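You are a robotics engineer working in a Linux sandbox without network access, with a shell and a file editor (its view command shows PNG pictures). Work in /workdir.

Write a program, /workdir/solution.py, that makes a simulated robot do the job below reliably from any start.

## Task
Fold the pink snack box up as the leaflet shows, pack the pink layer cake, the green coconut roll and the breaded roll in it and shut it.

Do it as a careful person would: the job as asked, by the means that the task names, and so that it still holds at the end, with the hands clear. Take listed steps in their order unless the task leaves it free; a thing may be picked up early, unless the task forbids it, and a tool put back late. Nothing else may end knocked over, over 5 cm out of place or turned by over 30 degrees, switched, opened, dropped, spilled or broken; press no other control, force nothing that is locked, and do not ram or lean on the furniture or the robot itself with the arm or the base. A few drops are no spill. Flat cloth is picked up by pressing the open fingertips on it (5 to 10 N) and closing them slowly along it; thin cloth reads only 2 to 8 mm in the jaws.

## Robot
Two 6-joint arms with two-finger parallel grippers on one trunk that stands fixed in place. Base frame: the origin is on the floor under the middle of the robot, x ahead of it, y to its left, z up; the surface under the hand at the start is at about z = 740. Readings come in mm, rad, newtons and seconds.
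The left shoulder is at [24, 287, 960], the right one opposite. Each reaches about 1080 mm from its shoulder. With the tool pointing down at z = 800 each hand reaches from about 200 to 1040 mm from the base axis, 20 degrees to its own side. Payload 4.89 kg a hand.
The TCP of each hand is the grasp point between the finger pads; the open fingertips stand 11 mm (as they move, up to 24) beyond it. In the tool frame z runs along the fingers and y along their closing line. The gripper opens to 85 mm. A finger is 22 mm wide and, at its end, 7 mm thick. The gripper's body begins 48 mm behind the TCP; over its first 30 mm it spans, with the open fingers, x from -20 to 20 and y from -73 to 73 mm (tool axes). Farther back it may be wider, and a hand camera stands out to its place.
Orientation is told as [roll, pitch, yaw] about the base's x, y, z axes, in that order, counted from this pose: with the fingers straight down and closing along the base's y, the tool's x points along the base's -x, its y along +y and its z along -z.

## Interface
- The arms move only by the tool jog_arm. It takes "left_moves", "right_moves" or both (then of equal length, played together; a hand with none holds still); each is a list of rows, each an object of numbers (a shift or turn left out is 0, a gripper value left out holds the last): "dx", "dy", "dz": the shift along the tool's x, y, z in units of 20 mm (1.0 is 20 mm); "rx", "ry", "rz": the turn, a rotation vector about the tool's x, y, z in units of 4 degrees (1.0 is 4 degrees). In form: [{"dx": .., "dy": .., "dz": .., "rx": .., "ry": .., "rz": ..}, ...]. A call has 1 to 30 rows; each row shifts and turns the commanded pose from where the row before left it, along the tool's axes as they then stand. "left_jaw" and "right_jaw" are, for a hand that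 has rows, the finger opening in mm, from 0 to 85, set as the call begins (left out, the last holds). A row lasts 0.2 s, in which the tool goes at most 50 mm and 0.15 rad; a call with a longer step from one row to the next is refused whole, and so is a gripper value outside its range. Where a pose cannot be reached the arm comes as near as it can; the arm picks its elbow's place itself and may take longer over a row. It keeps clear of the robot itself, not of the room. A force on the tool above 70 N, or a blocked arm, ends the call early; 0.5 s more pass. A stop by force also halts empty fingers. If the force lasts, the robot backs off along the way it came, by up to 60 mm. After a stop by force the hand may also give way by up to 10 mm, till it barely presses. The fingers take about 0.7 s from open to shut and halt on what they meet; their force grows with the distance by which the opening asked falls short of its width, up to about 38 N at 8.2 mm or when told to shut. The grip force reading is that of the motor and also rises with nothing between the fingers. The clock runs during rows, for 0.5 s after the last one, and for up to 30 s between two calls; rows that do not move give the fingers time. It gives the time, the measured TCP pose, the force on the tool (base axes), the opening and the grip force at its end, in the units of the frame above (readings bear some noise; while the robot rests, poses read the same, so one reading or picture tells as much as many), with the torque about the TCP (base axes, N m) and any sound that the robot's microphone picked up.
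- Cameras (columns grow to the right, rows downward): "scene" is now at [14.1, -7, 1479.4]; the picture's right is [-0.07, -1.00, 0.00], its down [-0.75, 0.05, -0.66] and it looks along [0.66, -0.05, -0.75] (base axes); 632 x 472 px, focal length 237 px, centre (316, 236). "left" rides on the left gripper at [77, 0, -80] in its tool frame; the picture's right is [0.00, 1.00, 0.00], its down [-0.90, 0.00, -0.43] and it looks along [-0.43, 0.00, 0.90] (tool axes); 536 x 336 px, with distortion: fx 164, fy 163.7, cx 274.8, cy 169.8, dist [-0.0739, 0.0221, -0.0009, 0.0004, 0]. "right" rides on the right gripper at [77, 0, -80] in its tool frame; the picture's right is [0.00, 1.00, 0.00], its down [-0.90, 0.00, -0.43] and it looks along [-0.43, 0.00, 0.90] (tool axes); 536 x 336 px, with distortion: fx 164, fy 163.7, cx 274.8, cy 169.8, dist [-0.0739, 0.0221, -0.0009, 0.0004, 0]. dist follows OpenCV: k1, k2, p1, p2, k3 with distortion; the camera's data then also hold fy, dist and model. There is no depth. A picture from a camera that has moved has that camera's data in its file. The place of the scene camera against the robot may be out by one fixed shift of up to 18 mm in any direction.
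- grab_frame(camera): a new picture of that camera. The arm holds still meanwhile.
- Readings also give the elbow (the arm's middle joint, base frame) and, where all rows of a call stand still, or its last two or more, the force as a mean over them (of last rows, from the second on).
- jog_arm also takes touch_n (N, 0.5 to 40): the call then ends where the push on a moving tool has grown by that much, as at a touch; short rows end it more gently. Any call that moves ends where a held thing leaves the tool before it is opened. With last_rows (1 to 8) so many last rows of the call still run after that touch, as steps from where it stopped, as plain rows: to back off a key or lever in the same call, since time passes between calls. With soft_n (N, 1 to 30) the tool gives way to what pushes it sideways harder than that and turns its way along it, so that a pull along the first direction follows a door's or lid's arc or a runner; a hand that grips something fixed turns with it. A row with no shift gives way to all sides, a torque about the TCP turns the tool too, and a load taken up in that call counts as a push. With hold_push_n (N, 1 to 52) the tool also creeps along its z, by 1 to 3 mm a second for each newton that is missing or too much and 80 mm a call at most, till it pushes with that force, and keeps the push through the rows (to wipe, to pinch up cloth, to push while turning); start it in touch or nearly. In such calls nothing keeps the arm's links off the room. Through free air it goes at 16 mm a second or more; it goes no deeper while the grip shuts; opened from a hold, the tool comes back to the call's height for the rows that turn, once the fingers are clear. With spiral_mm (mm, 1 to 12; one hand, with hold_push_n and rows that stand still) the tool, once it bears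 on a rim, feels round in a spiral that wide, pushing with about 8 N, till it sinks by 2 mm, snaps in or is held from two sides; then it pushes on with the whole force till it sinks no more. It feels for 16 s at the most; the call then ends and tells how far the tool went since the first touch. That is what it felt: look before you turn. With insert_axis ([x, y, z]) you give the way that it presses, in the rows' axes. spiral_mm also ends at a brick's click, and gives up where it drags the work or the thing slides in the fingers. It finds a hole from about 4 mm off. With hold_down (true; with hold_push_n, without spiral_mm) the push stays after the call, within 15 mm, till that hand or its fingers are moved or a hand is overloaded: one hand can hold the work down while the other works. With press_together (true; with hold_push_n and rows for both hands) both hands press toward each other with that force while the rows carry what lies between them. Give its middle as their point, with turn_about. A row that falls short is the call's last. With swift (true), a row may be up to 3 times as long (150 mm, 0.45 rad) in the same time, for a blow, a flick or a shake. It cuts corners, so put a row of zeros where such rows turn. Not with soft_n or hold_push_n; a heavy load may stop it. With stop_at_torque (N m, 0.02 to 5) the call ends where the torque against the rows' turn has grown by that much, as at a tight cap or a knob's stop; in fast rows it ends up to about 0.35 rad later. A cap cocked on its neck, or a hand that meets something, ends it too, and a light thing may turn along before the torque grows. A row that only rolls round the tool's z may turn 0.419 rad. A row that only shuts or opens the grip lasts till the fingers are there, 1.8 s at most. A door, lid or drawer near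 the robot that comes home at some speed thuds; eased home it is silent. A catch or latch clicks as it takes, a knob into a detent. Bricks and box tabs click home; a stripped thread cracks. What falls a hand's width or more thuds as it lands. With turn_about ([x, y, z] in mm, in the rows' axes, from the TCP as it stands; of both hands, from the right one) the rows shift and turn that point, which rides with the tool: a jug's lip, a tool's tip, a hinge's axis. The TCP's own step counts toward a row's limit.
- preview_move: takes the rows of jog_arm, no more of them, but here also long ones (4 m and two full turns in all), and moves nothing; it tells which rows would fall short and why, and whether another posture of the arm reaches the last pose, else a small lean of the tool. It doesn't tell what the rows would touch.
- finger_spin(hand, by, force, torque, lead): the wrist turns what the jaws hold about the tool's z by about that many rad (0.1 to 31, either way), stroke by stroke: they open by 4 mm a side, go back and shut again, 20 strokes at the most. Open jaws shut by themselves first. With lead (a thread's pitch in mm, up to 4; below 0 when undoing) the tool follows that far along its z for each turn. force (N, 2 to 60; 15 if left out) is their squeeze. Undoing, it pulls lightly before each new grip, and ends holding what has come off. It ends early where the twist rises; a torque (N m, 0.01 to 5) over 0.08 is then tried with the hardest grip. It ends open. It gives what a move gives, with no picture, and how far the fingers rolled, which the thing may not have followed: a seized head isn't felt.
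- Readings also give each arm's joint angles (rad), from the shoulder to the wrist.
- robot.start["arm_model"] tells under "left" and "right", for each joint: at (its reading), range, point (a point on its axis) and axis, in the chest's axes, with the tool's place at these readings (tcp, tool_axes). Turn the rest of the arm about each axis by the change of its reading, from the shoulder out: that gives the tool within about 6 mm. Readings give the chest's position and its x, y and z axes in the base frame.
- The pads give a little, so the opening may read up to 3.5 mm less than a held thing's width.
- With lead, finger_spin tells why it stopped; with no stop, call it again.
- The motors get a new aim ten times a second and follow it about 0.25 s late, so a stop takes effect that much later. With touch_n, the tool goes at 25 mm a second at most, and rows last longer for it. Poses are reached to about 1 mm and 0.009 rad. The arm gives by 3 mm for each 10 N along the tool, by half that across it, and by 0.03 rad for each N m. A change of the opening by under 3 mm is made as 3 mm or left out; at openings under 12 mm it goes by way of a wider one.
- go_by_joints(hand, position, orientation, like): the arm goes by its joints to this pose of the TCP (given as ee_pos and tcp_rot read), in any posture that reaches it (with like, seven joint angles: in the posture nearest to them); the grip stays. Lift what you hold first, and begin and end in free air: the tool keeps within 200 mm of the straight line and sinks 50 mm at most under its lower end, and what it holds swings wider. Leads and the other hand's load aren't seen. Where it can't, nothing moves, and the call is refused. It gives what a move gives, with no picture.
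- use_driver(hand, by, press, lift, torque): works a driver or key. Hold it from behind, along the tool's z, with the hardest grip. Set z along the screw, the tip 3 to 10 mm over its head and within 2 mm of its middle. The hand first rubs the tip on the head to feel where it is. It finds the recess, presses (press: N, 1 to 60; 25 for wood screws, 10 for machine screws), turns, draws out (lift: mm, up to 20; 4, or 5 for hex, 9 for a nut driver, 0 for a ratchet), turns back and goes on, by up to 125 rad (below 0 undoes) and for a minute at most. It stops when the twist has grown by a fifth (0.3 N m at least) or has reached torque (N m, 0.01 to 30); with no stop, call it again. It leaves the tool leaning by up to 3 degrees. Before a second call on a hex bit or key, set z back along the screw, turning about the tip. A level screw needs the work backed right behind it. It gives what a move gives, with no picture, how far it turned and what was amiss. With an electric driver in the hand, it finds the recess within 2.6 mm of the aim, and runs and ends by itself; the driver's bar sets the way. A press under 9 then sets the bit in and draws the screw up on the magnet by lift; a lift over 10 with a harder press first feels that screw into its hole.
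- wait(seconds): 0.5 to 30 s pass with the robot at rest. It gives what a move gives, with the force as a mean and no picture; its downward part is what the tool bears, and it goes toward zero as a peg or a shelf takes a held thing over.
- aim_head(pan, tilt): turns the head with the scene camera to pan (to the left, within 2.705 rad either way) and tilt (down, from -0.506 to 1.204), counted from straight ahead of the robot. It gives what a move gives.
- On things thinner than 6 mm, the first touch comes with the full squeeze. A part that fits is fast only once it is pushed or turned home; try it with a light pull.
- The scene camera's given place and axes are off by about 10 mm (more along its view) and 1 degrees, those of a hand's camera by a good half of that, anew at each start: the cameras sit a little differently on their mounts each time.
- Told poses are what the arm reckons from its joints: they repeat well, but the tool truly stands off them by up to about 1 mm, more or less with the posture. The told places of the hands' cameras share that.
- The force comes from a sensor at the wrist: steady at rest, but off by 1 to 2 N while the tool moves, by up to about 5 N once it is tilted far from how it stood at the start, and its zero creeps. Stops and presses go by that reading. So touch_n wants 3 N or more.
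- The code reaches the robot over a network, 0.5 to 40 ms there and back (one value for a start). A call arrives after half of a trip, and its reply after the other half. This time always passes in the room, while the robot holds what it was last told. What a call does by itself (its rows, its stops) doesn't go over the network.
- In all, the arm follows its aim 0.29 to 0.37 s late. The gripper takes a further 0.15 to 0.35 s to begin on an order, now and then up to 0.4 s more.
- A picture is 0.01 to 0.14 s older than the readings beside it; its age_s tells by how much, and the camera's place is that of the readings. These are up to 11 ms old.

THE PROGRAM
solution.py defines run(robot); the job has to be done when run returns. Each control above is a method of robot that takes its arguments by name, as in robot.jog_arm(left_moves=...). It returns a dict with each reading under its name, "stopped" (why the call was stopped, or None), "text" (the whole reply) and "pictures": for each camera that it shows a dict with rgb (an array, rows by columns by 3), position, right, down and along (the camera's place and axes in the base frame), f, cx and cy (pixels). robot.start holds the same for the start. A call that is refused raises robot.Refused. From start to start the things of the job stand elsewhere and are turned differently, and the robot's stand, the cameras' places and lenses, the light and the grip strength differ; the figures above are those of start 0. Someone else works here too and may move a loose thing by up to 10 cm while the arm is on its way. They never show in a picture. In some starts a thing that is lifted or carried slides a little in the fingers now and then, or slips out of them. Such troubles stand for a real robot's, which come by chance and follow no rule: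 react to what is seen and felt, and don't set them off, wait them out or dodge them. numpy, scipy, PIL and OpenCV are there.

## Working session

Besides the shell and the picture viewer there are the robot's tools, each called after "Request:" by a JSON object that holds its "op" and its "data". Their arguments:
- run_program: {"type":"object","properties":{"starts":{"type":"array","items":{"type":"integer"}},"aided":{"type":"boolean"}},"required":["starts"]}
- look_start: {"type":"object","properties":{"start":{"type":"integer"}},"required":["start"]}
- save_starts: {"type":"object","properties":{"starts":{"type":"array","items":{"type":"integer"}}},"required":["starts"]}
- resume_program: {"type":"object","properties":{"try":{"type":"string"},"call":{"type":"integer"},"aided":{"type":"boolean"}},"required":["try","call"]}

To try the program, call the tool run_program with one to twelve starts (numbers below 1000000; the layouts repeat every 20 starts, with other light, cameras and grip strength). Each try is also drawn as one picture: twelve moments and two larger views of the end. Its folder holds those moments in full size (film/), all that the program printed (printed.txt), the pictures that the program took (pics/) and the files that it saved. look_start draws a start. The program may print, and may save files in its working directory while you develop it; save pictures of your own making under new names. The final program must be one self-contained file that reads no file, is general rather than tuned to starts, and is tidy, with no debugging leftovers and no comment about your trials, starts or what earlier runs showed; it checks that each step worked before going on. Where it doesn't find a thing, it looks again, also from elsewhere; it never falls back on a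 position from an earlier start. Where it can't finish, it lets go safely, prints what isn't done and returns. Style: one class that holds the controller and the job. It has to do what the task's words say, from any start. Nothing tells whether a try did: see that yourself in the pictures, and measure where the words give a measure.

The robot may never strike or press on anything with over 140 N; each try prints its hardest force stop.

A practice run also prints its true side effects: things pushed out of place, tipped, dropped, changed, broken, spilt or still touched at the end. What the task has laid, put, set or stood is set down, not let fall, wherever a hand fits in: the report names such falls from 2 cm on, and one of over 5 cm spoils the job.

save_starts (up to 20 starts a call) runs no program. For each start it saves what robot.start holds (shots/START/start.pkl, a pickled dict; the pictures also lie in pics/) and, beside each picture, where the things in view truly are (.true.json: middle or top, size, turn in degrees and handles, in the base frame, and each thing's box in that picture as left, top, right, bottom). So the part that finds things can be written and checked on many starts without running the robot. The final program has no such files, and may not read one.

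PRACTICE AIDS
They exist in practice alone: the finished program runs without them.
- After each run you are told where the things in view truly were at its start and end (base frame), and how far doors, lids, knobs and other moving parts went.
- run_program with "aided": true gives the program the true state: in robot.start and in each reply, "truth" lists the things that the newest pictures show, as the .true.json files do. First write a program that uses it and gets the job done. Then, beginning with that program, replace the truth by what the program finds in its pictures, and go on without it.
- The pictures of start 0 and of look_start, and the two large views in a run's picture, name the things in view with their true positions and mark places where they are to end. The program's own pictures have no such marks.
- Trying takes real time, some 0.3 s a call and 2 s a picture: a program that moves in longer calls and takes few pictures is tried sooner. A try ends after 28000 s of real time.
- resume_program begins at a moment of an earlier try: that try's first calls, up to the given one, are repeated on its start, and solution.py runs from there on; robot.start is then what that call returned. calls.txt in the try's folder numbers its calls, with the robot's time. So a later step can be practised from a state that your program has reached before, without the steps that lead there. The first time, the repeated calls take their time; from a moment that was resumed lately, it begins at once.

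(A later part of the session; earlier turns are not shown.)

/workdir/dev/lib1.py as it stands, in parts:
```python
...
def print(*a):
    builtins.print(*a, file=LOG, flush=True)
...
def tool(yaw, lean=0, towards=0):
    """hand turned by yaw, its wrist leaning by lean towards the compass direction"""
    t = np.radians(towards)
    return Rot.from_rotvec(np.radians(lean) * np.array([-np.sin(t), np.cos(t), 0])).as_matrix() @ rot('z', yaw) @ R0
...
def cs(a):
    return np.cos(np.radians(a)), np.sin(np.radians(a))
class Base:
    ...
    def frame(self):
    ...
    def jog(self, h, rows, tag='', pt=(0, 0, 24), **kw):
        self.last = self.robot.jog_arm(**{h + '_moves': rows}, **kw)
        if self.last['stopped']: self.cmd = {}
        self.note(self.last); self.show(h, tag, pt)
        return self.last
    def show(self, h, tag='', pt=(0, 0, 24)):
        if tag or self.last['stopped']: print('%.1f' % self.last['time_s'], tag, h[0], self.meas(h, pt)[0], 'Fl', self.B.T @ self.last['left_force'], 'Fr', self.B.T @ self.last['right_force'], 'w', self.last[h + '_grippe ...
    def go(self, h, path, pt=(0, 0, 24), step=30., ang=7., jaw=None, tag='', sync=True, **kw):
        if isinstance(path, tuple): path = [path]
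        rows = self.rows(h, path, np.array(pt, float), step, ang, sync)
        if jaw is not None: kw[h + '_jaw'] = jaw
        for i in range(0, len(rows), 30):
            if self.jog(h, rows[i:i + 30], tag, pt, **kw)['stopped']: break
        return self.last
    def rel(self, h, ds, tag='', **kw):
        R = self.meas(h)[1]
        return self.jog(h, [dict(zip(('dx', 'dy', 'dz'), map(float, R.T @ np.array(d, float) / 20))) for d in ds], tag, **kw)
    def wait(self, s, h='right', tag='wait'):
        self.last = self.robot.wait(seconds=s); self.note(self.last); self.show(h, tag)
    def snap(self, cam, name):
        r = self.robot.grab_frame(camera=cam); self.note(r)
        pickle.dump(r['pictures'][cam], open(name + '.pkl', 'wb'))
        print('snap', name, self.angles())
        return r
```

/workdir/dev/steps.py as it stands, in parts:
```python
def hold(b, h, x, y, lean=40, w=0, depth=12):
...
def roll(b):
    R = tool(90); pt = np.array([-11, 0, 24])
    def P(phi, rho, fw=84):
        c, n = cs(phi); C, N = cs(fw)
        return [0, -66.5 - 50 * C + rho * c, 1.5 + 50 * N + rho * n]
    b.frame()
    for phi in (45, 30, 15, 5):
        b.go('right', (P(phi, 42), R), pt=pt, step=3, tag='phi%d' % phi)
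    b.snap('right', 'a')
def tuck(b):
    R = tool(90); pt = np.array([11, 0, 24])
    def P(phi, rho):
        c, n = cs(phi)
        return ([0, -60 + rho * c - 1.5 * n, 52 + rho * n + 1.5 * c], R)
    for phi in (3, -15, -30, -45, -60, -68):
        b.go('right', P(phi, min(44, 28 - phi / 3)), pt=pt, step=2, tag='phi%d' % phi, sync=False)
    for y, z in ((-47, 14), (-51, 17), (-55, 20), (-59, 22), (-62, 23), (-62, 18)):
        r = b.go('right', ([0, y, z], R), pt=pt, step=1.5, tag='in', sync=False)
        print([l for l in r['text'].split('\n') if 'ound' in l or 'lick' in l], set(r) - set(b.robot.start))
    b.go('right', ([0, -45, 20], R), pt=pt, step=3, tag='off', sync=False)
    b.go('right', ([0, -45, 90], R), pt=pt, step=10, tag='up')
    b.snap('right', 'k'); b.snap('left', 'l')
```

```bash
cd /workdir && dev/pr 1 400 | sed 's/LBE=[-0-9.]* RBE=[-0-9.]* //' | grep -v '^\[\] '; dev/mont
```

```text
/workdir/runs/024_start19
160.4 phi3 r [ 0.5 -33.8 54.8] Fl [ 0.2 5.3 28.1] Fr [ 0.5 -3.3 8.2] w 0.0 LS=83.9 RS=83.9 LFE=98.3 RFE=98.5 FW=91.2 WT=57.1 IW=35.5 box [620, 66, 741.0] 1.0 0 
162.3 phi-15 r [ -0.1 -27.6 42.4] Fl [ 0.2 5.1 28.4] Fr [ 0.2 -0.2 4.2] w 0.0 LS=84.9 RS=84.9 LFE=94.9 RFE=94.9 FW=90.8 WT=55.1 IW=57.8 box [620, 66, 741.0] 1.0 0 
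164.1 phi-30 r [ 0.1 -26.4 31.2] Fl [-0. 5.1 28.3] Fr [-0.5 0.7 3.5] w 0.0 LS=85.6 RS=85.6 LFE=93.9 RFE=93.9 FW=90.7 WT=56.5 IW=69.7 box [620, 66, 741.0] 1.0 0 
165.9 phi-45 r [ -0.6 -28. 18.6] Fl [ 0.3 4.7 27.6] Fr [-0.5 2.7 1. ] w 0.0 LS=86.2 RS=86.1 LFE=89.2 RFE=89.2 FW=86.7 WT=54.4 IW=79.9 box [620, 65, 741.0] 1.0 0 
167.7 phi-60 r [ -0.6 -36.2 9.8] Fl [-0.2 4.5 28. ] Fr [ 0. 4.1 -0.5] w 0.0 LS=86.4 RS=86.4 LFE=89.4 RFE=89.4 FW=88.1 WT=53.4 IW=94.7 box [620, 65, 741.0] 1.0 0 
169.2 phi-68 r [ -0.8 -41.8 6.2] Fl [-0.3 4. 28. ] Fr [ 0.8 5.1 -1.7] w 0.0 LS=86.6 RS=86.6 LFE=89.4 RFE=89.4 FW=88.8 WT=53.4 IW=102.9 box [620, 65, 741.0] 1.0 0 
170.6 in r [ -0.8 -46.3 7.4] Fl [-0.4 3.2 28.7] Fr [ 0.2 5. -2.3] w 0.0 LS=86.9 RS=86.9 LFE=89.5 RFE=89.5 FW=89.2 WT=53.3 IW=108.3 box [620, 65, 741.0] 1.0 0 
172.0 in r [ -0.7 -50.8 12.2] Fl [ 0.1 2.6 28.4] Fr [ 0.3 3.8 -1.2] w 0.0 LS=87.3 RS=87.3 LFE=89.5 RFE=89.5 FW=89.5 WT=53.6 IW=112.7 box [620, 65, 741.0] 1.0 0 
173.4 in r [ -0.7 -54.8 14.6] Fl [ 0.2 2.4 28. ] Fr [-0.3 3.7 -0.8] w 0.0 LS=87.5 RS=87.5 LFE=89.6 RFE=89.6 FW=90.0 WT=53.6 IW=117.5 box [620, 64, 741.0] 1.0 0 
174.6 in r [ -1. -58.6 15.4] Fl [-0.1 2. 28. ] Fr [-0. 5.1 -2.3] w 0.0 LS=87.6 RS=87.7 LFE=89.9 RFE=89.9 FW=90.5 WT=54.7 IW=121.5 box [620, 64, 741.0] 1.0 0 
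175.9 in r [ -1.3 -60.4 16.2] Fl [ 0. 1.3 27.9] Fr [-0. 7.2 -3.1] w 0.0 LS=87.8 RS=87.8 LFE=90.0 RFE=90.0 FW=90.6 WT=56.8 IW=121.8 box [620, 64, 741.0] 1.0 0 
177.3 in r [ -1.2 -60.7 16. ] Fl [ 0.5 1.4 27.7] Fr [-2.6 6.5 6.4] w 0.0 LS=87.8 RS=87.8 LFE=90.0 RFE=90.0 FW=90.6 WT=58.5 IW=120.4 box [620, 64, 741.0] 1.0 0 
179.1 off r [ -0.5 -46.3 15.7] Fl [ 0.2 0.7 27.5] Fr [-0.6 1.5 1.1] w 0.0 LS=87.8 RS=87.8 LFE=89.5 RFE=89.5 FW=88.8 WT=49.6 IW=108.9 box [620, 64, 741.0] 1.0 0 
181.3 up r [ 0.3 -44.5 89.4] Fl [ 0. 1.3 27.6] Fr [ 0. 0.8 -0.2] w 0.0 LS=87.8 RS=87.8 LFE=85.7 RFE=85.7 FW=51.9 WT=31.7 IW=70.1 box [620, 64, 741.0] 1.0 0 
snap k LS=87.8 RS=87.8 LFE=85.7 RFE=85.7 FW=51.9 WT=31.7 IW=70.1 box [620, 64, 741.0] 1.0 0
snap l LS=87.8 RS=87.8 LFE=85.7 RFE=85.7 FW=51.9 WT=31.7 IW=70.1 box [620, 64, 741.0] 1.0 0
```

```bash
cd /workdir && python3 - <<'EOF'
s=open('dev/steps.py').read()
i=s.index("def tuck(b)")
s=s[:i]+s[i:].replace(", tag='phi%d' % phi","").replace("((-47, 14), (-51, 17), (-55, 20), (-59, 22), (-62, 23), (-62, 18))","((-55, 24), (-59, 34), (-66, 36), (-66, 28), (-66, 22), (-66, 16), (-66, 10))")
open('dev/steps.py','w').write(s)
EOF
cat dev/lib1.py dev/steps.py > solution.py; cat >> solution.py <<'EOF'
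def run(robot):
    b = Base(robot)
    tuck(b)
EOF
```

```text
(no output)
```

Request:
{"op": "resume_program", "data": {"try": "019_start19", "call": 56, "aided": true}}

```text
start 19: the program ran to its end; ended at 187 s after 17 calls; force stops 0; side effects: kue box is still touched; picture: runs/025_start19/film.png
truly, at the start (base frame, mm): pink snack box middle [595.0, 20.0, 741.0], turned 2.0 degrees; pink layer cake middle [575.0, -220.0, 754.0], turned -97.0 degrees; pink snack box inside top [595.0, 21.0, 743.0], turned 2.0 degrees; green coconut roll middle [650.0, -224.0, 755.0], turned -93.0 degrees; breaded roll middle [725.0, -228.0, 755.0], turned -89.0 degrees; pink snack box back wall middle [591.0, 111.0, 741.0], turned to -0.0 degrees (shut 90.0, open 0.0); pink snack box left back ear middle [480.0, 106.0, 741.0], turned to 0.0 degrees (shut 90.0, open 0.0); pink snack box lid middle [588.0, 198.0, 741.0], turned to -0.0 degrees (shut 90.0, open 0.0); steel cake dish middle [650.0, -224.0, 744.0], turned -93.0 degrees; pink snack box left lid wing middle [487.0, 196.0, 741.0], turned to 0.0 degrees (shut 90.0, open 0.0); pink snack box left side middle [483.0, 15.0, 741.0], turned to -0.0 degrees (shut 90.0, open 0.0); square bamboo tray middle [638.0, -480.0, 751.0], turned -90.0 degrees; pink snack box right back ear middle [703.0, 115.0, 741.0], turned to 0.0 degrees (shut 90.0, open 0.0); pink snack box lid flap middle [584.0, 280.0, 741.0], turned to 0.0 degrees (shut 90.0, open 0.0); pink snack box right lid wing middle [688.0, 205.0, 741.0], turned to 0.0 degrees (shut 90.0, open 0.0); pink snack box inner wall middle [601.0, -128.0, 741.0], turned to -0.0 degrees (shut 90.0, open 0.0)
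truly, at the end (base frame, mm): pink snack box middle [620.0, 61.0, 741.0], turned 0.0 degrees; pink layer cake middle [575.0, -220.0, 754.0], turned -97.0 degrees; pink snack box inside top [619.0, 63.0, 743.0], turned 0.0 degrees; green coconut roll middle [650.0, -224.0, 755.0], turned -93.0 degrees; breaded roll middle [725.0, -228.0, 755.0], turned -89.0 degrees; pink snack box wall top middle [620.0, -2.0, 792.0], turned to 79.7 degrees (shut 90.0, open 0.0); pink snack box back wall middle [619.0, 153.0, 742.0], turned to 0.1 degrees (shut 90.0, open 0.0); pink snack box inner wall middle [620.0, 2.0, 768.0], turned to 99.4 degrees (shut 90.0, open 0.0); pink snack box left side middle [532.0, 61.0, 767.0], turned to 88.7 degrees (shut 90.0, open 0.0); pink snack box front wall middle [620.0, -6.0, 767.0], turned to 89.5 degrees (shut 90.0, open 0.0); pink snack box right side middle [707.0, 62.0, 767.0], turned to 88.7 degrees (shut 90.0, open 0.0); pink snack box left front ear middle [562.0, -3.0, 767.0], turned to 89.6 degrees (shut 90.0, open 0.0); pink snack box right front ear middle [678.0, -2.0, 767.0], turned to 89.6 degrees (shut 90.0, open 0.0); pink snack box left back ear middle [518.0, 148.0, 766.0], turned to -28.9 degrees (shut 90.0, open 0.0); pink snack box right back ear middle [720.0, 150.0, 766.0], turned to -29.9 degrees (shut 90.0, open 0.0); pink snack box lid middle [618.0, 240.0, 742.0], turned to -0.1 degrees (shut 90.0, open 0.0)
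truly, parts that move: pink snack box back wall turns from 90 (shut) to 0 (open) degrees: -0 at the start, -0 to 0.1 on the way, 0.1 at the end; pink snack box left back ear turns from 90 (shut) to 0 (open) degrees: 0 at the start, -28.9 to 0 on the way, -28.9 at the end; pink snack box lid turns from 90 (shut) to 0 (open) degrees: -0 at the start, -0.1 to -0 on the way, -0.1 at the end; pink snack box left lid wing turns from 90 (shut) to 0 (open) degrees: 0 at the start, 0 to 0 on the way, 0 at the end; pink snack box left side turns from 90 (shut) to 0 (open) degrees: -0 at the start, -0 to 88.7 on the way, 88.7 at the end; pink snack box right back ear turns from 90 (shut) to 0 (open) degrees: 0 at the start, -29.9 to 0 on the way, -29.9 at the end; pink snack box lid flap turns from 90 (shut) to 0 (open) degrees: 0 at the start, 0 to 0 on the way, 0 at the end; pink snack box right lid wing turns from 90 (shut) to 0 (open) degrees: 0 at the start, 0 to 0 on the way, 0 at the end
```

```bash
cd /workdir && dev/pr 1 400 | sed 's/LBE=[-0-9.]* RBE=[-0-9.]* //' | grep -v '^\[\] '; dev/mont
```

```text
/workdir/runs/025_start19
172.2 in r [ -0.6 -54.7 18.6] Fl [-0.2 2.2 28. ] Fr [ 0.2 4.1 -1.4] w 0.0 LS=87.4 RS=87.4 LFE=89.6 RFE=89.6 FW=89.8 WT=53.3 IW=116.1 box [620, 64, 741.0] 1.0 0 
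174.4 in r [ -0.9 -58.4 26.9] Fl [ 0.1 1.5 28. ] Fr [-0.4 6.1 -2.6] w 0.0 LS=87.6 RS=87.6 LFE=89.8 RFE=89.8 FW=90.3 WT=53.1 IW=120.5 box [620, 64, 741.0] 1.0 0 
176.0 in r [ -1.4 -63.1 28.7] Fl [-0.5 -4.9 27.9] Fr [-0. 13.5 -5.2] w 0.0 LS=87.7 RS=87.7 LFE=90.0 RFE=90.0 FW=90.6 WT=56.0 IW=122.1 box [620, 61, 741.0] 0.0 0 
177.8 in r [ -0.8 -63.2 26.2] Fl [ 0.3 -5.1 28. ] Fr [-1.3 12.4 6. ] w 0.0 LS=87.8 RS=87.8 LFE=90.0 RFE=90.0 FW=90.5 WT=58.4 IW=120.5 box [620, 61, 741.0] 0.0 0 
179.3 in r [ -0.5 -63.2 20.2] Fl [ 0.1 -5.3 28.3] Fr [ 0.3 11.8 6.2] w 0.0 LS=87.9 RS=87.9 LFE=89.9 RFE=89.9 FW=90.5 WT=59.0 IW=120.0 box [620, 61, 741.0] 0.0 0 
180.7 in r [ -0.6 -63.2 15.9] Fl [ 0.7 -5.3 27.4] Fr [ 0.1 12.3 9.8] w 0.0 LS=87.9 RS=87.9 LFE=89.9 RFE=89.9 FW=90.5 WT=59.5 IW=119.5 box [620, 61, 741.0] 0.0 0 
182.1 in r [ -0.4 -63.4 13.9] Fl [ 1. -5.2 27.3] Fr [-2. 10.8 18.6] w 0.0 LS=88.6 RS=88.6 LFE=89.6 RFE=89.6 FW=89.7 WT=77.6 IW=102.7 box [620, 61, 741.0] 0.0 0 
184.3 off r [ -0.2 -46.9 14.4] Fl [-0.1 -4.8 28. ] Fr [-0.2 0.2 0.1] w 0.0 LS=88.7 RS=88.7 LFE=89.6 RFE=89.6 FW=89.5 WT=79.7 IW=99.4 box [620, 61, 741.0] 0.0 0 
186.6 up r [ 0.6 -45.4 89.6] Fl [ 0.1 -4.8 27.8] Fr [-0.2 0.2 -0.5] w 0.0 LS=88.7 RS=88.7 LFE=89.6 RFE=89.6 FW=89.5 WT=79.7 IW=99.4 box [620, 61, 741.0] 0.0 0 
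snap k LS=88.7 RS=88.7 LFE=89.6 RFE=89.6 FW=89.5 WT=79.7 IW=99.4 box [620, 61, 741.0] 0.0 0
snap l LS=88.7 RS=88.7 LFE=89.6 RFE=89.6 FW=89.5 WT=79.7 IW=99.4 box [620, 61, 741.0] 0.0 0
```

```bash
cd /workdir && grep '^\[' runs/025_start19/log.txt | sort | uniq -c; tail -2 runs/025_start19/calls.txt; cat >> dev/steps.py <<'EOF'
def press_top(b):
    R = tool(90, 20, -90); pt = np.array([-5, 0, 24])
    b.go('right', [([0, -63, 80], tool(90)), ([0, -63, 58], tool(90))], pt=pt)
    r = b.go('right', ([0, -63, 42], tool(90)), pt=pt, step=2, tag='top')
    print([l for l in r['text'].split('\n') if 'ound' in l or 'lick' in l], set(r) - set(b.robot.start))
    b.go('right', ([0, -63, 80], tool(90)), pt=pt, step=10, sync=False, tag='up')
def flap(b, h, hinge, d, L, yaw, amax=170, rr=35):
    """hinge: point on the hinge; d: outward unit vector"""
    R = tool(yaw); d = np.array([*d, 0.]); hinge = np.array([*hinge, 0.]); Z = np.array([0, 0, 1.])
    pt = np.array([-11 * np.sign(R[:, 0] @ d), 0, 24])
    def Q(r, z): return (hinge + r * d + z * Z, R)
    def P(a, r):
        c, n = cs(a)
        return Q(r * c + 1.5 * n, 1 + r * n - 1.5 * c)
    b.go(h, [Q(L + 7, 90), Q(L + 7, 4)], jaw=0, pt=pt)
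    b.frame()
    b.go(h, [Q(L + 5, -.5), Q(L - 6, -.5), Q(L - 6, 6), Q(L - 5, 2), Q(L + 4, 2)], pt=pt, step=2, tag='pre')
    b.go(h, [Q(L + 4, -.5), Q(L - 6, -.5)] + [P(a, L - 6.5) for a in np.arange(2, 21, 2)], pt=pt, step=2, tag='20')
    b.go(h, [P(a, L - 6.5 + (a - 20) / 8) for a in np.arange(23, 48, 3)], pt=pt, sync=False)
    b.go(h, [P(a, np.interp(a, [50, 60, 90], [L - 4, L - 6, rr])) for a in np.arange(50, amax + 1, 5)], pt=pt, sync=False, tag='max')
    b.wait(8, h, tag='')
    b.go(h, [P(a, rr) for a in np.arange(amax - 10, 75, -10)] + [Q(10, 90)], pt=pt, sync=False, tag='rest')
EOF
cat dev/lib1.py dev/steps.py > solution.py; cat >> solution.py <<'EOF'
def run(robot):
    b = Base(robot)
    press_top(b)
    b.rel('left', [[0,0,8],[0,0,8],[0,10,30],[0,30,40],[0,40,20],[0,40,0]])
    b.frame()
    hold(b, 'right', 0, 0, lean=35)
    for s in (-1, 1):
        R = tool(-90)
        b.go('left', [([s*150, 95, 90], R), ([s*150, 95, 14], R), ([s*100, 99, 14], R)], step=15)
        b.go('left', [([s*150, 95, 14], R), ([s*150, 95, 90], R)], step=15) if 0 else None
        def P(a, z=14):
            c, n = cs(a)
            d = 1.5 + 10.5 * abs(c) + 11 * abs(n)
            return ([s * (86.6 - 36 * n + d * c), (63.2 + 36 * c + d * n), z], R)
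        b.go('left', [P(a) for a in np.arange(0, 171, 10)], step=8, tag='earmax')
        b.wait(5, 'left', tag='')
        b.go('left', [P(a) for a in np.linspace(170, 80, 8)] + [P(80, 90)], step=15, tag='earrest')
    b.go('left', [([0, 300, 130], tool(-90))])
    b.go('right', [([0, 0, 20], None), ([0, 0, 100], None), ([0, 170, 100], None)], sync=False, pt=[11, 0, 24])
    hold(b, 'right', 0, 175, lean=35)
    flap(b, 'left', (0, 239.7), (0, 1), 42.5, -90)
    b.go('left', [([-100, 280, 130], tool(-45))])
    flap(b, 'left', (-82.1, 192), (-1, 0), 42.5, 0)
    b.go('left', [([-100, 300, 130], tool(0)), ([130, 300, 130], tool(0))])
    flap(b, 'left', (82.1, 192), (1, 0), 42.5, 0)
EOF
```

```text
      7 [] {"right joints allow a turn about the tool's z of"}
72 186.6 s grab_frame
73 186.6 s grab_frame
```

Request:
{"op": "resume_program", "data": {"try": "025_start19", "call": 73, "aided": true}}

```text
start 19: the program ran to its end; ended at 341 s after 41 calls; force stops 0; side effects: kue box lid is still touched; picture: runs/026_start19/film.png
truly, at the start (base frame, mm): pink snack box middle [595.0, 20.0, 741.0], turned 2.0 degrees; pink layer cake middle [575.0, -220.0, 754.0], turned -97.0 degrees; pink snack box inside top [595.0, 21.0, 743.0], turned 2.0 degrees; green coconut roll middle [650.0, -224.0, 755.0], turned -93.0 degrees; breaded roll middle [725.0, -228.0, 755.0], turned -89.0 degrees; pink snack box back wall middle [591.0, 111.0, 741.0], turned to -0.0 degrees (shut 90.0, open 0.0); pink snack box left back ear middle [480.0, 106.0, 741.0], turned to 0.0 degrees (shut 90.0, open 0.0); pink snack box lid middle [588.0, 198.0, 741.0], turned to -0.0 degrees (shut 90.0, open 0.0); steel cake dish middle [650.0, -224.0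, 744.0], turned -93.0 degrees; pink snack box left lid wing middle [487.0, 196.0, 741.0], turned to 0.0 degrees (shut 90.0, open 0.0); pink snack box left side middle [483.0, 15.0, 741.0], turned to -0.0 degrees (shut 90.0, open 0.0); square bamboo tray middle [638.0, -480.0, 751.0], turned -90.0 degrees; pink snack box right back ear middle [703.0, 115.0, 741.0], turned to 0.0 degrees (shut 90.0, open 0.0); pink snack box lid flap middle [584.0, 280.0, 741.0], turned to 0.0 degrees (shut 90.0, open 0.0); pink snack box right lid wing middle [688.0, 205.0, 741.0], turned to 0.0 degrees (shut 90.0, open 0.0); pink snack box inner wall middle [601.0, -128.0, 741.0], turned to -0.0 degrees (shut 90.0, open 0.0)
truly, at the end (base frame, mm): pink snack box middle [620.0, 63.0, 742.0], turned 1.0 degrees; pink snack box inside top [620.0, 65.0, 743.0], turned 1.0 degrees; pink snack box lid middle [618.0, 241.0, 741.0], turned to 0.0 degrees (shut 90.0, open 0.0); pink snack box lid flap middle [618.0, 299.0, 762.0], turned to 100.7 degrees (shut 90.0, open 0.0); pink snack box left lid wing middle [538.0, 244.0, 760.0], turned to 96.6 degrees (shut 90.0, open 0.0); pink snack box back wall middle [619.0, 155.0, 741.0], turned to -0.0 degrees (shut 90.0, open 0.0); pink snack box right lid wing middle [718.0, 245.0, 745.0], turned to 12.3 degrees (shut 90.0, open 0.0); pink snack box left back ear middle [560.0, 121.0, 767.0], turned to 100.8 degrees (shut 90.0, open 0.0); pink snack box right back ear middle [679.0, 122.0, 767.0], turned to 99.8 degrees (shut 90.0, open 0.0); pink snack box left side middle [533.0, 62.0, 767.0], turned to 88.8 degrees (shut 90.0, open 0.0); pink snack box right side middle [707.0, 64.0, 767.0], turned to 88.8 degrees (shut 90.0, open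 0.0); pink snack box inner wall middle [621.0, 3.0, 768.0], turned to 97.9 degrees (shut 90.0, open 0.0); pink snack box wall top middle [621.0, 0.0, 792.0], turned to 81.2 degrees (shut 90.0, open 0.0); pink snack box left front ear middle [563.0, -1.0, 767.0], turned to 89.6 degrees (shut 90.0, open 0.0); pink snack box right front ear middle [678.0, 0.0, 767.0], turned to 89.6 degrees (shut 90.0, open 0.0); leaflet middle [924.0, 40.0, 873.0], turned -90.0 degrees
truly, parts that move: pink snack box back wall turns from 90 (shut) to 0 (open) degrees: -0 at the start, -0 to 0.1 on the way, -0 at the end; pink snack box left back ear turns from 90 (shut) to 0 (open) degrees: 0 at the start, -28.9 to 171.5 on the way, 100.8 at the end; pink snack box lid turns from 90 (shut) to 0 (open) degrees: -0 at the start, -0.1 to -0 on the way, 0 at the end; pink snack box left lid wing turns from 90 (shut) to 0 (open) degrees: 0 at the start, 0 to 162.3 on the way, 96.6 at the end; pink snack box left side turns from 90 (shut) to 0 (open) degrees: -0 at the start, -0 to 88.8 on the way, 88.8 at the end; pink snack box right back ear turns from 90 (shut) to 0 (open) degrees: 0 at the start, -29.9 to 170.2 on the way, 99.8 at the end; pink snack box lid flap turns from 90 (shut) to 0 (open) degrees: 0 at the start, 0 to 168.9 on the way, 100.7 at the end; pink snack box right lid wing turns from 90 (shut) to 0 (open) degrees: 0 at the start, 0 to 19.4 on the way, 12.3 at the end
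```

```bash
cd /workdir && dev/pr 1 400 | sed 's/LS=[-0-9.]* RS=[-0-9.]* //; s/LFE=[-0-9.]* RFE=[-0-9.]* //'
```

```text
/workdir/runs/026_start19
190.1 top r [ -0.8 -62.2 53.4] Fl [ 1.3 -4.6 26.8] Fr [-6.9 -1.8 23.1] w 0.0 LBE=-28.9 RBE=-29.9 FW=90.5 WT=80.8 IW=98.3 box [620, 61, 741.0] 0.0 0 
[] {"right joints allow a turn about the tool's z of"}
191.5 up r [ -0.4 -63.1 79.9] Fl [-0. -3.9 28.1] Fr [-0.3 0.5 -0.4] w 0.0 LBE=-28.9 RBE=-29.9 FW=89.5 WT=81.3 IW=97.8 box [620, 61, 741.0] 0.0 0 
197.1 hold r [ 0.5 -0.2 2.1] Fl [-0.3 -0.4 2.1] Fr [-3.8 -3.1 25.7] w 0.0 LBE=-28.9 RBE=-29.9 FW=89.5 WT=81.3 IW=97.8 box [618, 63, 741.0] 0.0 0 
206.6 earmax l [-66.3 30.6 14.5] Fl [0.1 0.1 0.3] Fr [-3.7 -3.2 26.1] w 0.0 LBE=171.5 RBE=-29.9 FW=89.5 WT=81.3 IW=97.8 box [619, 63, 741.0] 0.0 0 
215.7 earrest l [-53.9 82.7 90.4] Fl [-0.2 -0.5 -0.3] Fr [-3.4 -2.8 26.1] w 0.0 LBE=100.8 RBE=-29.9 FW=89.5 WT=81.3 IW=97.8 box [619, 63, 741.0] 0.0 0 
225.7 earmax l [66.5 30.3 14.5] Fl [-1.4 0.3 0.2] Fr [-2.7 -2.6 25.9] w 0.0 LBE=100.8 RBE=170.2 FW=89.5 WT=81.3 IW=97.8 box [619, 63, 741.0] 0.0 0 
234.7 earrest l [53.9 83.2 89.9] Fl [-0.3 -0.5 0.1] Fr [-2.1 -2.6 25.9] w 0.0 LBE=100.8 RBE=99.9 FW=89.5 WT=81.3 IW=97.8 box [619, 63, 741.0] 0.0 0 
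244.5 hold r [ 0. 174.7 2.4] Fl [-0.3 -0.6 0.6] Fr [-2.9 -4.3 20.7] w 0.0 LBE=100.8 RBE=99.8 WT=81.3 IW=97.8 box [619, 63, 741.0] 0.0 0 
250.9 pre l [ 0.3 286.1 2.2] Fl [-0.1 -0.4 -0.2] Fr [-2.7 -5.3 20.8] w 0.0 LBE=100.8 RBE=99.8 WT=81.3 IW=97.8 FL=1.2 box [619, 62, 742.0] 0.0 0 
254.9 20 l [ 0. 278.7 11.3] Fl [-0.3 12.6 -0.2] Fr [-4.3 -7.5 21.6] w 0.0 LBE=100.8 RBE=99.8 WT=81.3 IW=97.8 FL=17.9 box [619, 62, 742.0] 0.0 0 
263.0 max l [ 0.2 205.3 9.1] Fl [-0.1 0.2 4. ] Fr [-3.6 -6.6 21.1] w 0.0 LBE=100.8 RBE=99.8 WT=81.2 IW=97.8 FL=168.7 box [619, 62, 742.0] 0.0 0 
274.3 rest l [ -0.4 250. 89.9] Fl [-0.5 -0.3 0.1] Fr [-3. -7.3 20.9] w 0.0 LBE=100.8 RBE=99.8 WT=81.2 IW=97.8 FL=100.7 box [619, 62, 742.0] 0.0 0 
284.8 pre l [-129.1 191.7 1.1] Fl [-0.5 0.5 0.2] Fr [ 1.9 -4.2 20. ] w 0.0 LBE=100.8 RBE=99.8 WT=81.2 IW=97.8 LW=1.4 FL=100.7 box [621, 63, 742.0] 0.0 0 
288.6 20 l [-120.1 192.7 10.4] Fl [-10. -0.1 -2.3] Fr [ 4. -3.5 19.4] w 0.0 LBE=100.8 RBE=99.8 WT=81.2 IW=97.8 LW=16.2 FL=100.7 box [621, 63, 742.0] 0.0 0 
296.7 max l [-47. 192.5 13. ] Fl [-4.9 2.6 10.8] Fr [ 2.9 -5.5 18.7] w 0.0 LBE=100.8 RBE=99.8 WT=81.2 IW=97.9 LW=162.0 FL=100.7 box [621, 63, 742.0] 0.0 0 
308.0 rest l [-91.4 192.1 90.3] Fl [-1.3 0.2 0.5] Fr [ 4.3 -3.8 19.1] w 0.0 LBE=100.8 RBE=99.8 WT=81.2 IW=97.9 LW=96.6 FL=100.7 box [621, 63, 742.0] 0.0 0 
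317.9 pre l [128.8 192.7 1.7] Fl [-1.1 -0.5 0. ] Fr [-0.9 -3.6 20.5] w 0.0 LBE=100.8 RBE=99.8 WT=81.2 IW=97.9 LW=96.6 RW=1.4 FL=100.7 box [620, 63, 742.0] 0.0 0 
321.9 20 l [119.5 191.8 13.1] Fl [ 8.3 0.5 -1.1] Fr [-2.1 -3.5 20.8] w 0.0 LBE=100.8 RBE=99.8 WT=81.2 IW=97.9 LW=96.6 RW=19.4 FL=100.7 box [620, 63, 742.0] 1.0 0 
329.9 max l [ 48.6 192.4 12.8] Fl [1. 3.2 8.3] Fr [-0.8 -4.4 19.4] w 0.0 LBE=100.8 RBE=99.8 WT=81.2 IW=97.9 LW=96.6 RW=12.3 FL=100.7 box [620, 63, 742.0] 1.0 0 
341.3 rest l [ 91.3 192.1 90.5] Fl [-1.2 -0.1 0.4] Fr [-1.9 -3.5 20.1] w 0.0 LBE=100.8 RBE=99.8 WT=81.2 IW=97.9 LW=96.6 RW=12.3 FL=100.7 box [620, 63, 742.0] 1.0 0 
```

```bash
cd /workdir && python3 - <<'EOF'
s=open('dev/lib1.py').read()
s=s.replace("""        if self.last['stopped']: self.cmd = {}
""","""        if self.last['stopped']: self.cmd = {}
        odd = [l for l in self.last['text'].split('\\n') if l and not l.startswith(('time_s', 'left', 'right', 'chest', 'head', 'stopped'))]
        if odd: print('TEXT', odd)
""")
open('dev/lib1.py','w').write(s)
EOF
cat dev/lib1.py dev/steps.py > solution.py; cat >> solution.py <<'EOF'
def run(robot):
    b = Base(robot)
    tuck(b)
    pt = np.array([-5, 0, 24])
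    for x in (0, 43, -43):
        b.go('right', [([x, -63, 70], tool(90)), ([x, -63, 58], tool(90))], pt=pt)
        b.frame()
        for z in (42, 32):
            b.go('right', ([x, -63, z], tool(90)), pt=pt, step=2, tag='top', sync=False)
        b.go('right', ([x, -63, 70], tool(90)), pt=pt, step=10, sync=False, tag='up')
    b.go('right', ([0, -163, 130], tool(90)), pt=pt)
    b.rel('left', [[0,0,8],[0,0,8],[0,10,30],[0,10,30]])
    for x in (43, 0):
        b.go('left', ([x, -20, 12], tool(-90, 10, 90)))
        b.snap('left', 'l%d' % x)
    print(b.last['text'])
EOF
```

```text
(no output)
```

Request:
{"op": "resume_program", "data": {"try": "019_start19", "call": 56, "aided": true}}

```text
start 19: the program ran to its end; ended at 213 s after 35 calls; force stops 0; side effects: none; picture: runs/027_start19/film.png
truly, at the start (base frame, mm): pink snack box middle [595.0, 20.0, 741.0], turned 2.0 degrees; pink layer cake middle [575.0, -220.0, 754.0], turned -97.0 degrees; pink snack box inside top [595.0, 21.0, 743.0], turned 2.0 degrees; green coconut roll middle [650.0, -224.0, 755.0], turned -93.0 degrees; breaded roll middle [725.0, -228.0, 755.0], turned -89.0 degrees; pink snack box back wall middle [591.0, 111.0, 741.0], turned to -0.0 degrees (shut 90.0, open 0.0); pink snack box left back ear middle [480.0, 106.0, 741.0], turned to 0.0 degrees (shut 90.0, open 0.0); pink snack box lid middle [588.0, 198.0, 741.0], turned to -0.0 degrees (shut 90.0, open 0.0); steel cake dish middle [650.0, -224.0, 744.0], turned -93.0 degrees; pink snack box left lid wing middle [487.0, 196.0, 741.0], turned to 0.0 degrees (shut 90.0, open 0.0); pink snack box left side middle [483.0, 15.0, 741.0], turned to -0.0 degrees (shut 90.0, open 0.0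); square bamboo tray middle [638.0, -480.0, 751.0], turned -90.0 degrees; pink snack box right back ear middle [703.0, 115.0, 741.0], turned to 0.0 degrees (shut 90.0, open 0.0); pink snack box lid flap middle [584.0, 280.0, 741.0], turned to 0.0 degrees (shut 90.0, open 0.0); pink snack box right lid wing middle [688.0, 205.0, 741.0], turned to 0.0 degrees (shut 90.0, open 0.0); pink snack box inner wall middle [601.0, -128.0, 741.0], turned to -0.0 degrees (shut 90.0, open 0.0)
truly, at the end (base frame, mm): pink snack box middle [618.0, 62.0, 742.0], turned 1.0 degrees; pink layer cake middle [575.0, -220.0, 754.0], turned -97.0 degrees; pink snack box inside top [618.0, 64.0, 743.0], turned 1.0 degrees; green coconut roll middle [650.0, -224.0, 755.0], turned -93.0 degrees; breaded roll middle [725.0, -228.0, 755.0], turned -89.0 degrees; pink snack box inner wall middle [619.0, 3.0, 767.0], turned to 89.3 degrees (shut 90.0, open 0.0); pink snack box wall top middle [619.0, -1.0, 792.0], turned to 89.9 degrees (shut 90.0, open 0.0); pink snack box front wall middle [619.0, -4.0, 767.0], turned to 89.4 degrees (shut 90.0, open 0.0); pink snack box right front ear middle [677.0, 0.0, 767.0], turned to 89.6 degrees (shut 90.0, open 0.0); pink snack box left front ear middle [562.0, -2.0, 767.0], turned to 89.6 degrees (shut 90.0, open 0.0); pink snack box right side middle [705.0, 63.0, 767.0], turned to 89.3 degrees (shut 90.0, open 0.0); pink snack box left side middle [532.0, 62.0, 767.0], turned to 89.3 degrees (shut 90.0, open 0.0); pink snack box back wall middle [618.0, 154.0, 742.0], turned to 0.0 degrees (shut 90.0, open 0.0); pink snack box right back ear middle [718.0, 151.0, 766.0], turned to -29.9 degrees (shut 90.0, open 0.0); pink snack box left back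 ear middle [517.0, 149.0, 766.0], turned to -28.9 degrees (shut 90.0, open 0.0); steel cake dish middle [650.0, -224.0, 744.0], turned -93.0 degrees
truly, parts that move: pink snack box back wall turns from 90 (shut) to 0 (open) degrees: -0 at the start, -0 to 0.1 on the way, 0 at the end; pink snack box left back ear turns from 90 (shut) to 0 (open) degrees: 0 at the start, -28.9 to 0 on the way, -28.9 at the end; pink snack box lid turns from 90 (shut) to 0 (open) degrees: -0 at the start, -0.1 to -0 on the way, -0 at the end; pink snack box left lid wing turns from 90 (shut) to 0 (open) degrees: 0 at the start, 0 to 0 on the way, 0 at the end; pink snack box left side turns from 90 (shut) to 0 (open) degrees: -0 at the start, -0 to 89.3 on the way, 89.3 at the end; pink snack box right back ear turns from 90 (shut) to 0 (open) degrees: 0 at the start, -29.9 to 0 on the way, -29.9 at the end; pink snack box lid flap turns from 90 (shut) to 0 (open) degrees: 0 at the start, 0 to 0 on the way, 0 at the end; pink snack box right lid wing turns from 90 (shut) to 0 (open) degrees: 0 at the start, 0 to 0 on the way, 0 at the end
```

```bash
cd /workdir && dev/pr 1 400 | sed 's/LBE=[-0-9.]* RBE=[-0-9.]* //; s/LFE=[-0-9.]* RFE=[-0-9.]* //' | grep -v '^left\|^right\|^chest'; dev/mont l43 l0
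```

```text
/workdir/runs/027_start19
172.2 in r [ -0.6 -54.7 18.6] Fl [-0.2 2.2 28. ] Fr [ 0.2 4.1 -1.4] w 0.0 LS=87.4 RS=87.4 FW=89.8 WT=53.3 IW=116.1 box [620, 64, 741.0] 1.0 0 
[] {"right joints allow a turn about the tool's z of"}
174.4 in r [ -0.9 -58.3 27.8] Fl [-0.3 1.4 27.8] Fr [-0.4 6. -0.6] w 0.0 LS=87.6 RS=87.6 FW=90.3 WT=53.2 IW=120.5 box [620, 64, 741.0] 1.0 0 
[] {"right joints allow a turn about the tool's z of"}
176.0 in r [ -1.2 -63. 28.9] Fl [-0.2 -3.8 28.1] Fr [-0.3 13.1 -4.3] w 0.0 LS=87.7 RS=87.7 FW=90.6 WT=56.0 IW=122.1 box [620, 62, 741.0] 0.0 0 
[] {"right joints allow a turn about the tool's z of"}
177.8 in r [ -0.8 -63.1 26. ] Fl [-0.2 -4.1 27.7] Fr [-0.9 12.4 6.1] w 0.0 LS=87.8 RS=87.8 FW=90.5 WT=58.4 IW=120.5 box [620, 61, 741.0] 0.0 0 
[] {"right joints allow a turn about the tool's z of"}
179.3 in r [ -0.4 -63.1 20.5] Fl [ 0.2 -4.4 27.5] Fr [ 0.3 12. 5.7] w 0.0 LS=87.9 RS=87.9 FW=90.5 WT=59.0 IW=120.1 box [620, 61, 741.0] 0.0 0 
[] {"right joints allow a turn about the tool's z of"}
180.7 in r [ -0.5 -63.2 16. ] Fl [ 0.2 -4.5 27.2] Fr [-2.7 12.2 10.8] w 0.0 LS=87.9 RS=87.9 FW=90.5 WT=59.7 IW=119.4 box [620, 61, 741.0] 0.0 0 
[] {"right joints allow a turn about the tool's z of"}
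182.1 in r [ -0.2 -63.3 14.2] Fl [ 0.9 -4.5 27.2] Fr [-2. 11. 18.8] w 0.0 LS=88.6 RS=88.6 FW=89.7 WT=77.8 IW=102.4 box [620, 61, 741.0] 1.0 0 
[] {"right joints allow a turn about the tool's z of"}
TEXT ['heard: click, click']
184.3 off r [ -0.9 -47.1 14.3] Fl [-0. -4.3 27.6] Fr [-0.2 0.5 0. ] w 0.0 LS=88.7 RS=88.7 FW=89.5 WT=79.7 IW=99.3 box [620, 61, 741.0] 1.0 0 
186.6 up r [ 0.6 -44.9 90.5] Fl [-0.2 -4. 28.3] Fr [-0.1 0.6 -0.2] w 0.0 LS=88.7 RS=88.7 FW=89.5 WT=79.7 IW=99.3 box [620, 61, 741.0] 1.0 0 
snap k LS=88.7 RS=88.7 FW=89.5 WT=79.7 IW=99.3 box [620, 61, 741.0] 1.0 0
snap l LS=88.7 RS=88.7 FW=89.5 WT=79.7 IW=99.3 box [620, 61, 741.0] 1.0 0
190.3 top r [ 0.1 -59.1 53.3] Fl [ 0.9 -4.1 26.5] Fr [-5.4 7.4 25.5] w 0.0 LS=88.7 RS=88.7 FW=89.4 WT=80.5 IW=98.6 box [620, 61, 741.0] 1.0 0 
191.9 top r [ -0. -58.7 52.4] Fl [ 2. -4.2 25.2] Fr [-10.2 5.2 44.8] w 0.0 LS=89.1 RS=89.1 FW=89.5 WT=89.6 IW=90.9 box [620, 61, 741.0] 1.0 0 
193.3 up r [ -0.3 -62.9 69. ] Fl [ 0.3 -4.1 27.1] Fr [ 0. 0.6 -0.2] w 0.0 LS=89.2 RS=89.2 FW=89.4 WT=89.9 IW=89.3 box [620, 61, 741.0] 1.0 0 
196.9 top r [ 43.5 -62.3 52.4] Fl [ 1. -3.7 26.8] Fr [-5.3 -1.7 22. ] w 0.0 LS=89.3 RS=89.3 FW=90.5 WT=89.9 IW=89.3 box [620, 61, 741.0] 1.0 0 
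198.6 top r [ 43.6 -62.2 52.2] Fl [ 1.9 -3.7 25.5] Fr [-9.5 -3.5 40.8] w 0.0 LS=89.3 RS=89.3 FW=90.6 WT=89.9 IW=89.3 box [620, 62, 741.0] 1.0 0 
200.0 up r [ 43.1 -63.4 70.2] Fl [-0.6 -3.4 28.4] Fr [-0.5 0.6 -0.3] w 0.0 LS=89.3 RS=89.3 FW=89.4 WT=89.9 IW=89.3 box [620, 62, 741.0] 1.0 0 
203.8 top r [-43. -62. 52.4] Fl [ 0.9 -3.7 26.7] Fr [-7.7 -2.9 24.5] w 0.0 LS=89.3 RS=89.3 FW=90.5 WT=89.9 IW=89.3 box [620, 62, 741.0] 1.0 0 
205.5 top r [-42.9 -61.9 52.3] Fl [ 2.3 -3. 25.5] Fr [-13.8 -6.9 46.9] w 0.0 LS=89.3 RS=89.3 FW=90.6 WT=90.4 IW=89.3 box [620, 62, 741.0] 1.0 0 
206.9 up r [-42.5 -62.8 69.3] Fl [-0. -3.3 27.7] Fr [-0.2 0.4 -0.3] w 0.0 LS=89.3 RS=89.3 FW=89.4 WT=89.9 IW=89.3 box [620, 62, 741.0] 1.0 0 
snap l43 LS=89.3 RS=89.3 RFE=89.6 FW=89.4 WT=89.9 IW=89.3 box [618, 62, 742.0] 1.0 0
snap l0 LS=89.3 RS=89.3 FW=89.4 WT=89.9 IW=89.3 box [618, 62, 742.0] 1.0 0
time_s: 212.6
head pan, tilt: [-0.202, 0.876]
```

View /workdir/v/a.png

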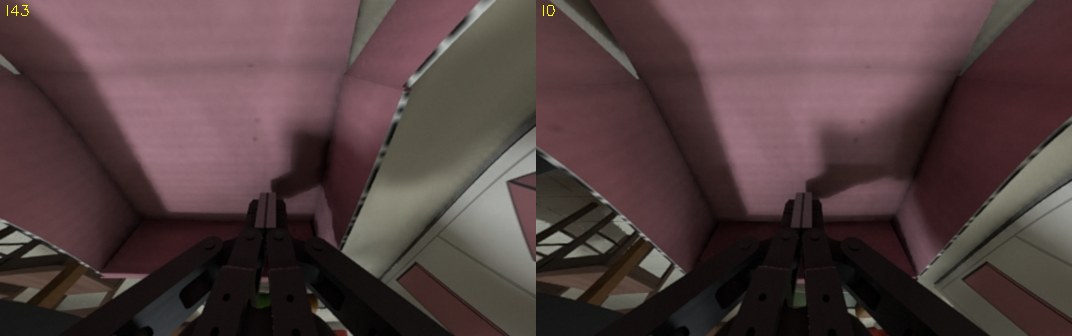

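```bash
cd /workdir && cat >> dev/steps.py <<'EOF'
def lid(b):
    R = tool(-90); pt = np.array([-11, 0, 24]); E = 241.5
    def P(d, z): return ([0, E - d, z], R)
    b.go('left', [P(-12, 90), P(-12, 5)], jaw=0, pt=pt)
    b.frame()
    b.go('left', [P(-5, .5), P(5, .5)], pt=pt, step=2, tag='edge')
    def Q(a):
        c, n = cs(a); r = np.interp(a, [0, 30, 60, 100], [169, 167, 163, 152])
        return ([0, 66.6 + r * c + 1.5 * n, 1 + r * n - 1.5 * c], R)
    for a0 in (0, 20, 40, 60, 80):
        b.go('left', [Q(a) for a in np.arange(a0 + 2, a0 + 21, 2)], pt=pt, sync=False, tag='lid%d' % (a0 + 20))
    def S(bw, ld, r=105):
        c, n = cs(bw); C, N = cs(bw + ld)
        return ([0, 66.6 + 50 * c + r * C + 1.5 * N, 1.5 + 50 * n + r * N - 1.5 * C], tool(-90, np.interp(bw + ld, [110, 150], [0, 20]), 90))
    for bw, ld in ((85, 35), (85, 55), (85, 70), (85, 78), (86, 84), (88, 87), (90, 90), (90, 92)):
        b.go('left', S(bw, ld), pt=pt, sync=False, step=4, tag='shut')
    b.go('left', S(90, 50), pt=pt, sync=False, step=8, tag='free')
    b.wait(3)
    b.snap('left', 'l'); b.snap('right', 'r')
EOF
cat dev/lib1.py dev/steps.py > solution.py; cat >> solution.py <<'EOF'
def run(robot):
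    b = Base(robot)
    R = tool(0); pt = np.array([11, 0, 24])
    def P(a, r):
        c, n = cs(a)
        return ([82.1 + r * c + 1.5 * n, 192, 1 + r * n - 1.5 * c], R)
    b.go('left', [([135, 192, 90], R), ([135, 192, 6], R)], pt=pt)
    b.go('left', [P(a, 34) for a in np.arange(8, 171, 4)], pt=pt, step=4, tag='max')
    b.wait(8)
    b.go('left', [P(a, 35) for a in np.arange(160, 75, -10)] + [([95, 192, 90], R), ([95, 300, 130], R), ([0, 300, 130], tool(-90))], pt=pt, sync=False, tag='rest')
    b.go('right', [([0, 175, 20], None), ([0, 170, 100], None), ([0, -70, 100], None)], sync=False, pt=[11, 0, 24])
    b.frame()
    L = tool(90, 25, -90)
    b.go('right', ([0, -64, 60], L), pt=[11, 0, 24])
    b.go('right', ([0, -64, 46], L), pt=[11, 0, 24], step=2, tag='hold')
    lid(b)
EOF
```

```text
(no output)
```

Request:
{"op": "resume_program", "data": {"try": "026_start19", "call": 114, "aided": true}}

```text
start 19: the program ran to its end; ended at 411 s after 27 calls; force stops 0; side effects: kue box roll is still touched; picture: runs/028_start19/film.png
truly, at the start (base frame, mm): pink snack box middle [595.0, 20.0, 741.0], turned 2.0 degrees; pink layer cake middle [575.0, -220.0, 754.0], turned -97.0 degrees; pink snack box inside top [595.0, 21.0, 743.0], turned 2.0 degrees; green coconut roll middle [650.0, -224.0, 755.0], turned -93.0 degrees; breaded roll middle [725.0, -228.0, 755.0], turned -89.0 degrees; pink snack box back wall middle [591.0, 111.0, 741.0], turned to -0.0 degrees (shut 90.0, open 0.0); pink snack box left back ear middle [480.0, 106.0, 741.0], turned to 0.0 degrees (shut 90.0, open 0.0); pink snack box lid middle [588.0, 198.0, 741.0], turned to -0.0 degrees (shut 90.0, open 0.0); steel cake dish middle [650.0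, -224.0, 744.0], turned -93.0 degrees; pink snack box left lid wing middle [487.0, 196.0, 741.0], turned to 0.0 degrees (shut 90.0, open 0.0); pink snack box left side middle [483.0, 15.0, 741.0], turned to -0.0 degrees (shut 90.0, open 0.0); square bamboo tray middle [638.0, -480.0, 751.0], turned -90.0 degrees; pink snack box right back ear middle [703.0, 115.0, 741.0], turned to 0.0 degrees (shut 90.0, open 0.0); pink snack box lid flap middle [584.0, 280.0, 741.0], turned to 0.0 degrees (shut 90.0, open 0.0); pink snack box right lid wing middle [688.0, 205.0, 741.0], turned to 0.0 degrees (shut 90.0, open 0.0); pink snack box inner wall middle [601.0, -128.0, 741.0], turned to -0.0 degrees (shut 90.0, open 0.0)
truly, at the end (base frame, mm): pink snack box middle [621.0, 60.0, 741.0], turned 1.0 degrees; pink layer cake middle [575.0, -220.0, 754.0], turned -97.0 degrees; pink snack box inside top [621.0, 62.0, 743.0], turned 1.0 degrees; green coconut roll middle [650.0, -224.0, 755.0], turned -93.0 degrees; breaded roll middle [725.0, -228.0, 755.0], turned -89.0 degrees; pink snack box wall top middle [622.0, -3.0, 792.0], turned to 81.7 degrees (shut 90.0, open 0.0); pink snack box inner wall middle [622.0, 1.0, 768.0], turned to 97.4 degrees (shut 90.0, open 0.0); pink snack box front wall middle [622.0, -6.0, 767.0], turned to 90.5 degrees (shut 90.0, open 0.0); pink snack box left side middle [534.0, 58.0, 767.0], turned to 88.9 degrees (shut 90.0, open 0.0); pink snack box right side middle [708.0, 62.0, 767.0], turned to 88.9 degrees (shut 90.0, open 0.0); pink snack box left back ear middle [560.0, 117.0, 767.0], turned to 100.7 degrees (shut 90.0, open 0.0); pink snack box right back ear middle [679.0, 119.0, 767.0], turned to 99.8 degrees (shut 90.0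, open 0.0); pink snack box back wall middle [619.0, 151.0, 746.0], turned to 10.9 degrees (shut 90.0, open 0.0); pink snack box lid middle [618.0, 228.0, 783.0], turned to 20.4 degrees (shut 90.0, open 0.0); pink snack box left lid wing middle [538.0, 220.0, 800.0], turned to 96.5 degrees (shut 90.0, open 0.0); pink snack box right lid wing middle [698.0, 223.0, 800.0], turned to 94.6 degrees (shut 90.0, open 0.0)
truly, parts that move: pink snack box back wall turns from 90 (shut) to 0 (open) degrees: -0 at the start, -0 to 10.9 on the way, 10.9 at the end; pink snack box left back ear turns from 90 (shut) to 0 (open) degrees: 0 at the start, -28.9 to 171.5 on the way, 100.7 at the end; pink snack box lid turns from 90 (shut) to 0 (open) degrees: -0 at the start, -0.1 to 52.1 on the way, 20.4 at the end; pink snack box left lid wing turns from 90 (shut) to 0 (open) degrees: 0 at the start, 0 to 162.3 on the way, 96.5 at the end; pink snack box left side turns from 90 (shut) to 0 (open) degrees: -0 at the start, -0 to 88.9 on the way, 88.9 at the end; pink snack box right back ear turns from 90 (shut) to 0 (open) degrees: 0 at the start, -29.9 to 170.2 on the way, 99.8 at the end; pink snack box lid flap turns from 90 (shut) to 0 (open) degrees: 0 at the start, 0 to 168.9 on the way, 100.6 at the end; pink snack box right lid wing turns from 90 (shut) to 0 (open) degrees: 0 at the start, 0 to 159.1 on the way, 94.6 at the end
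```

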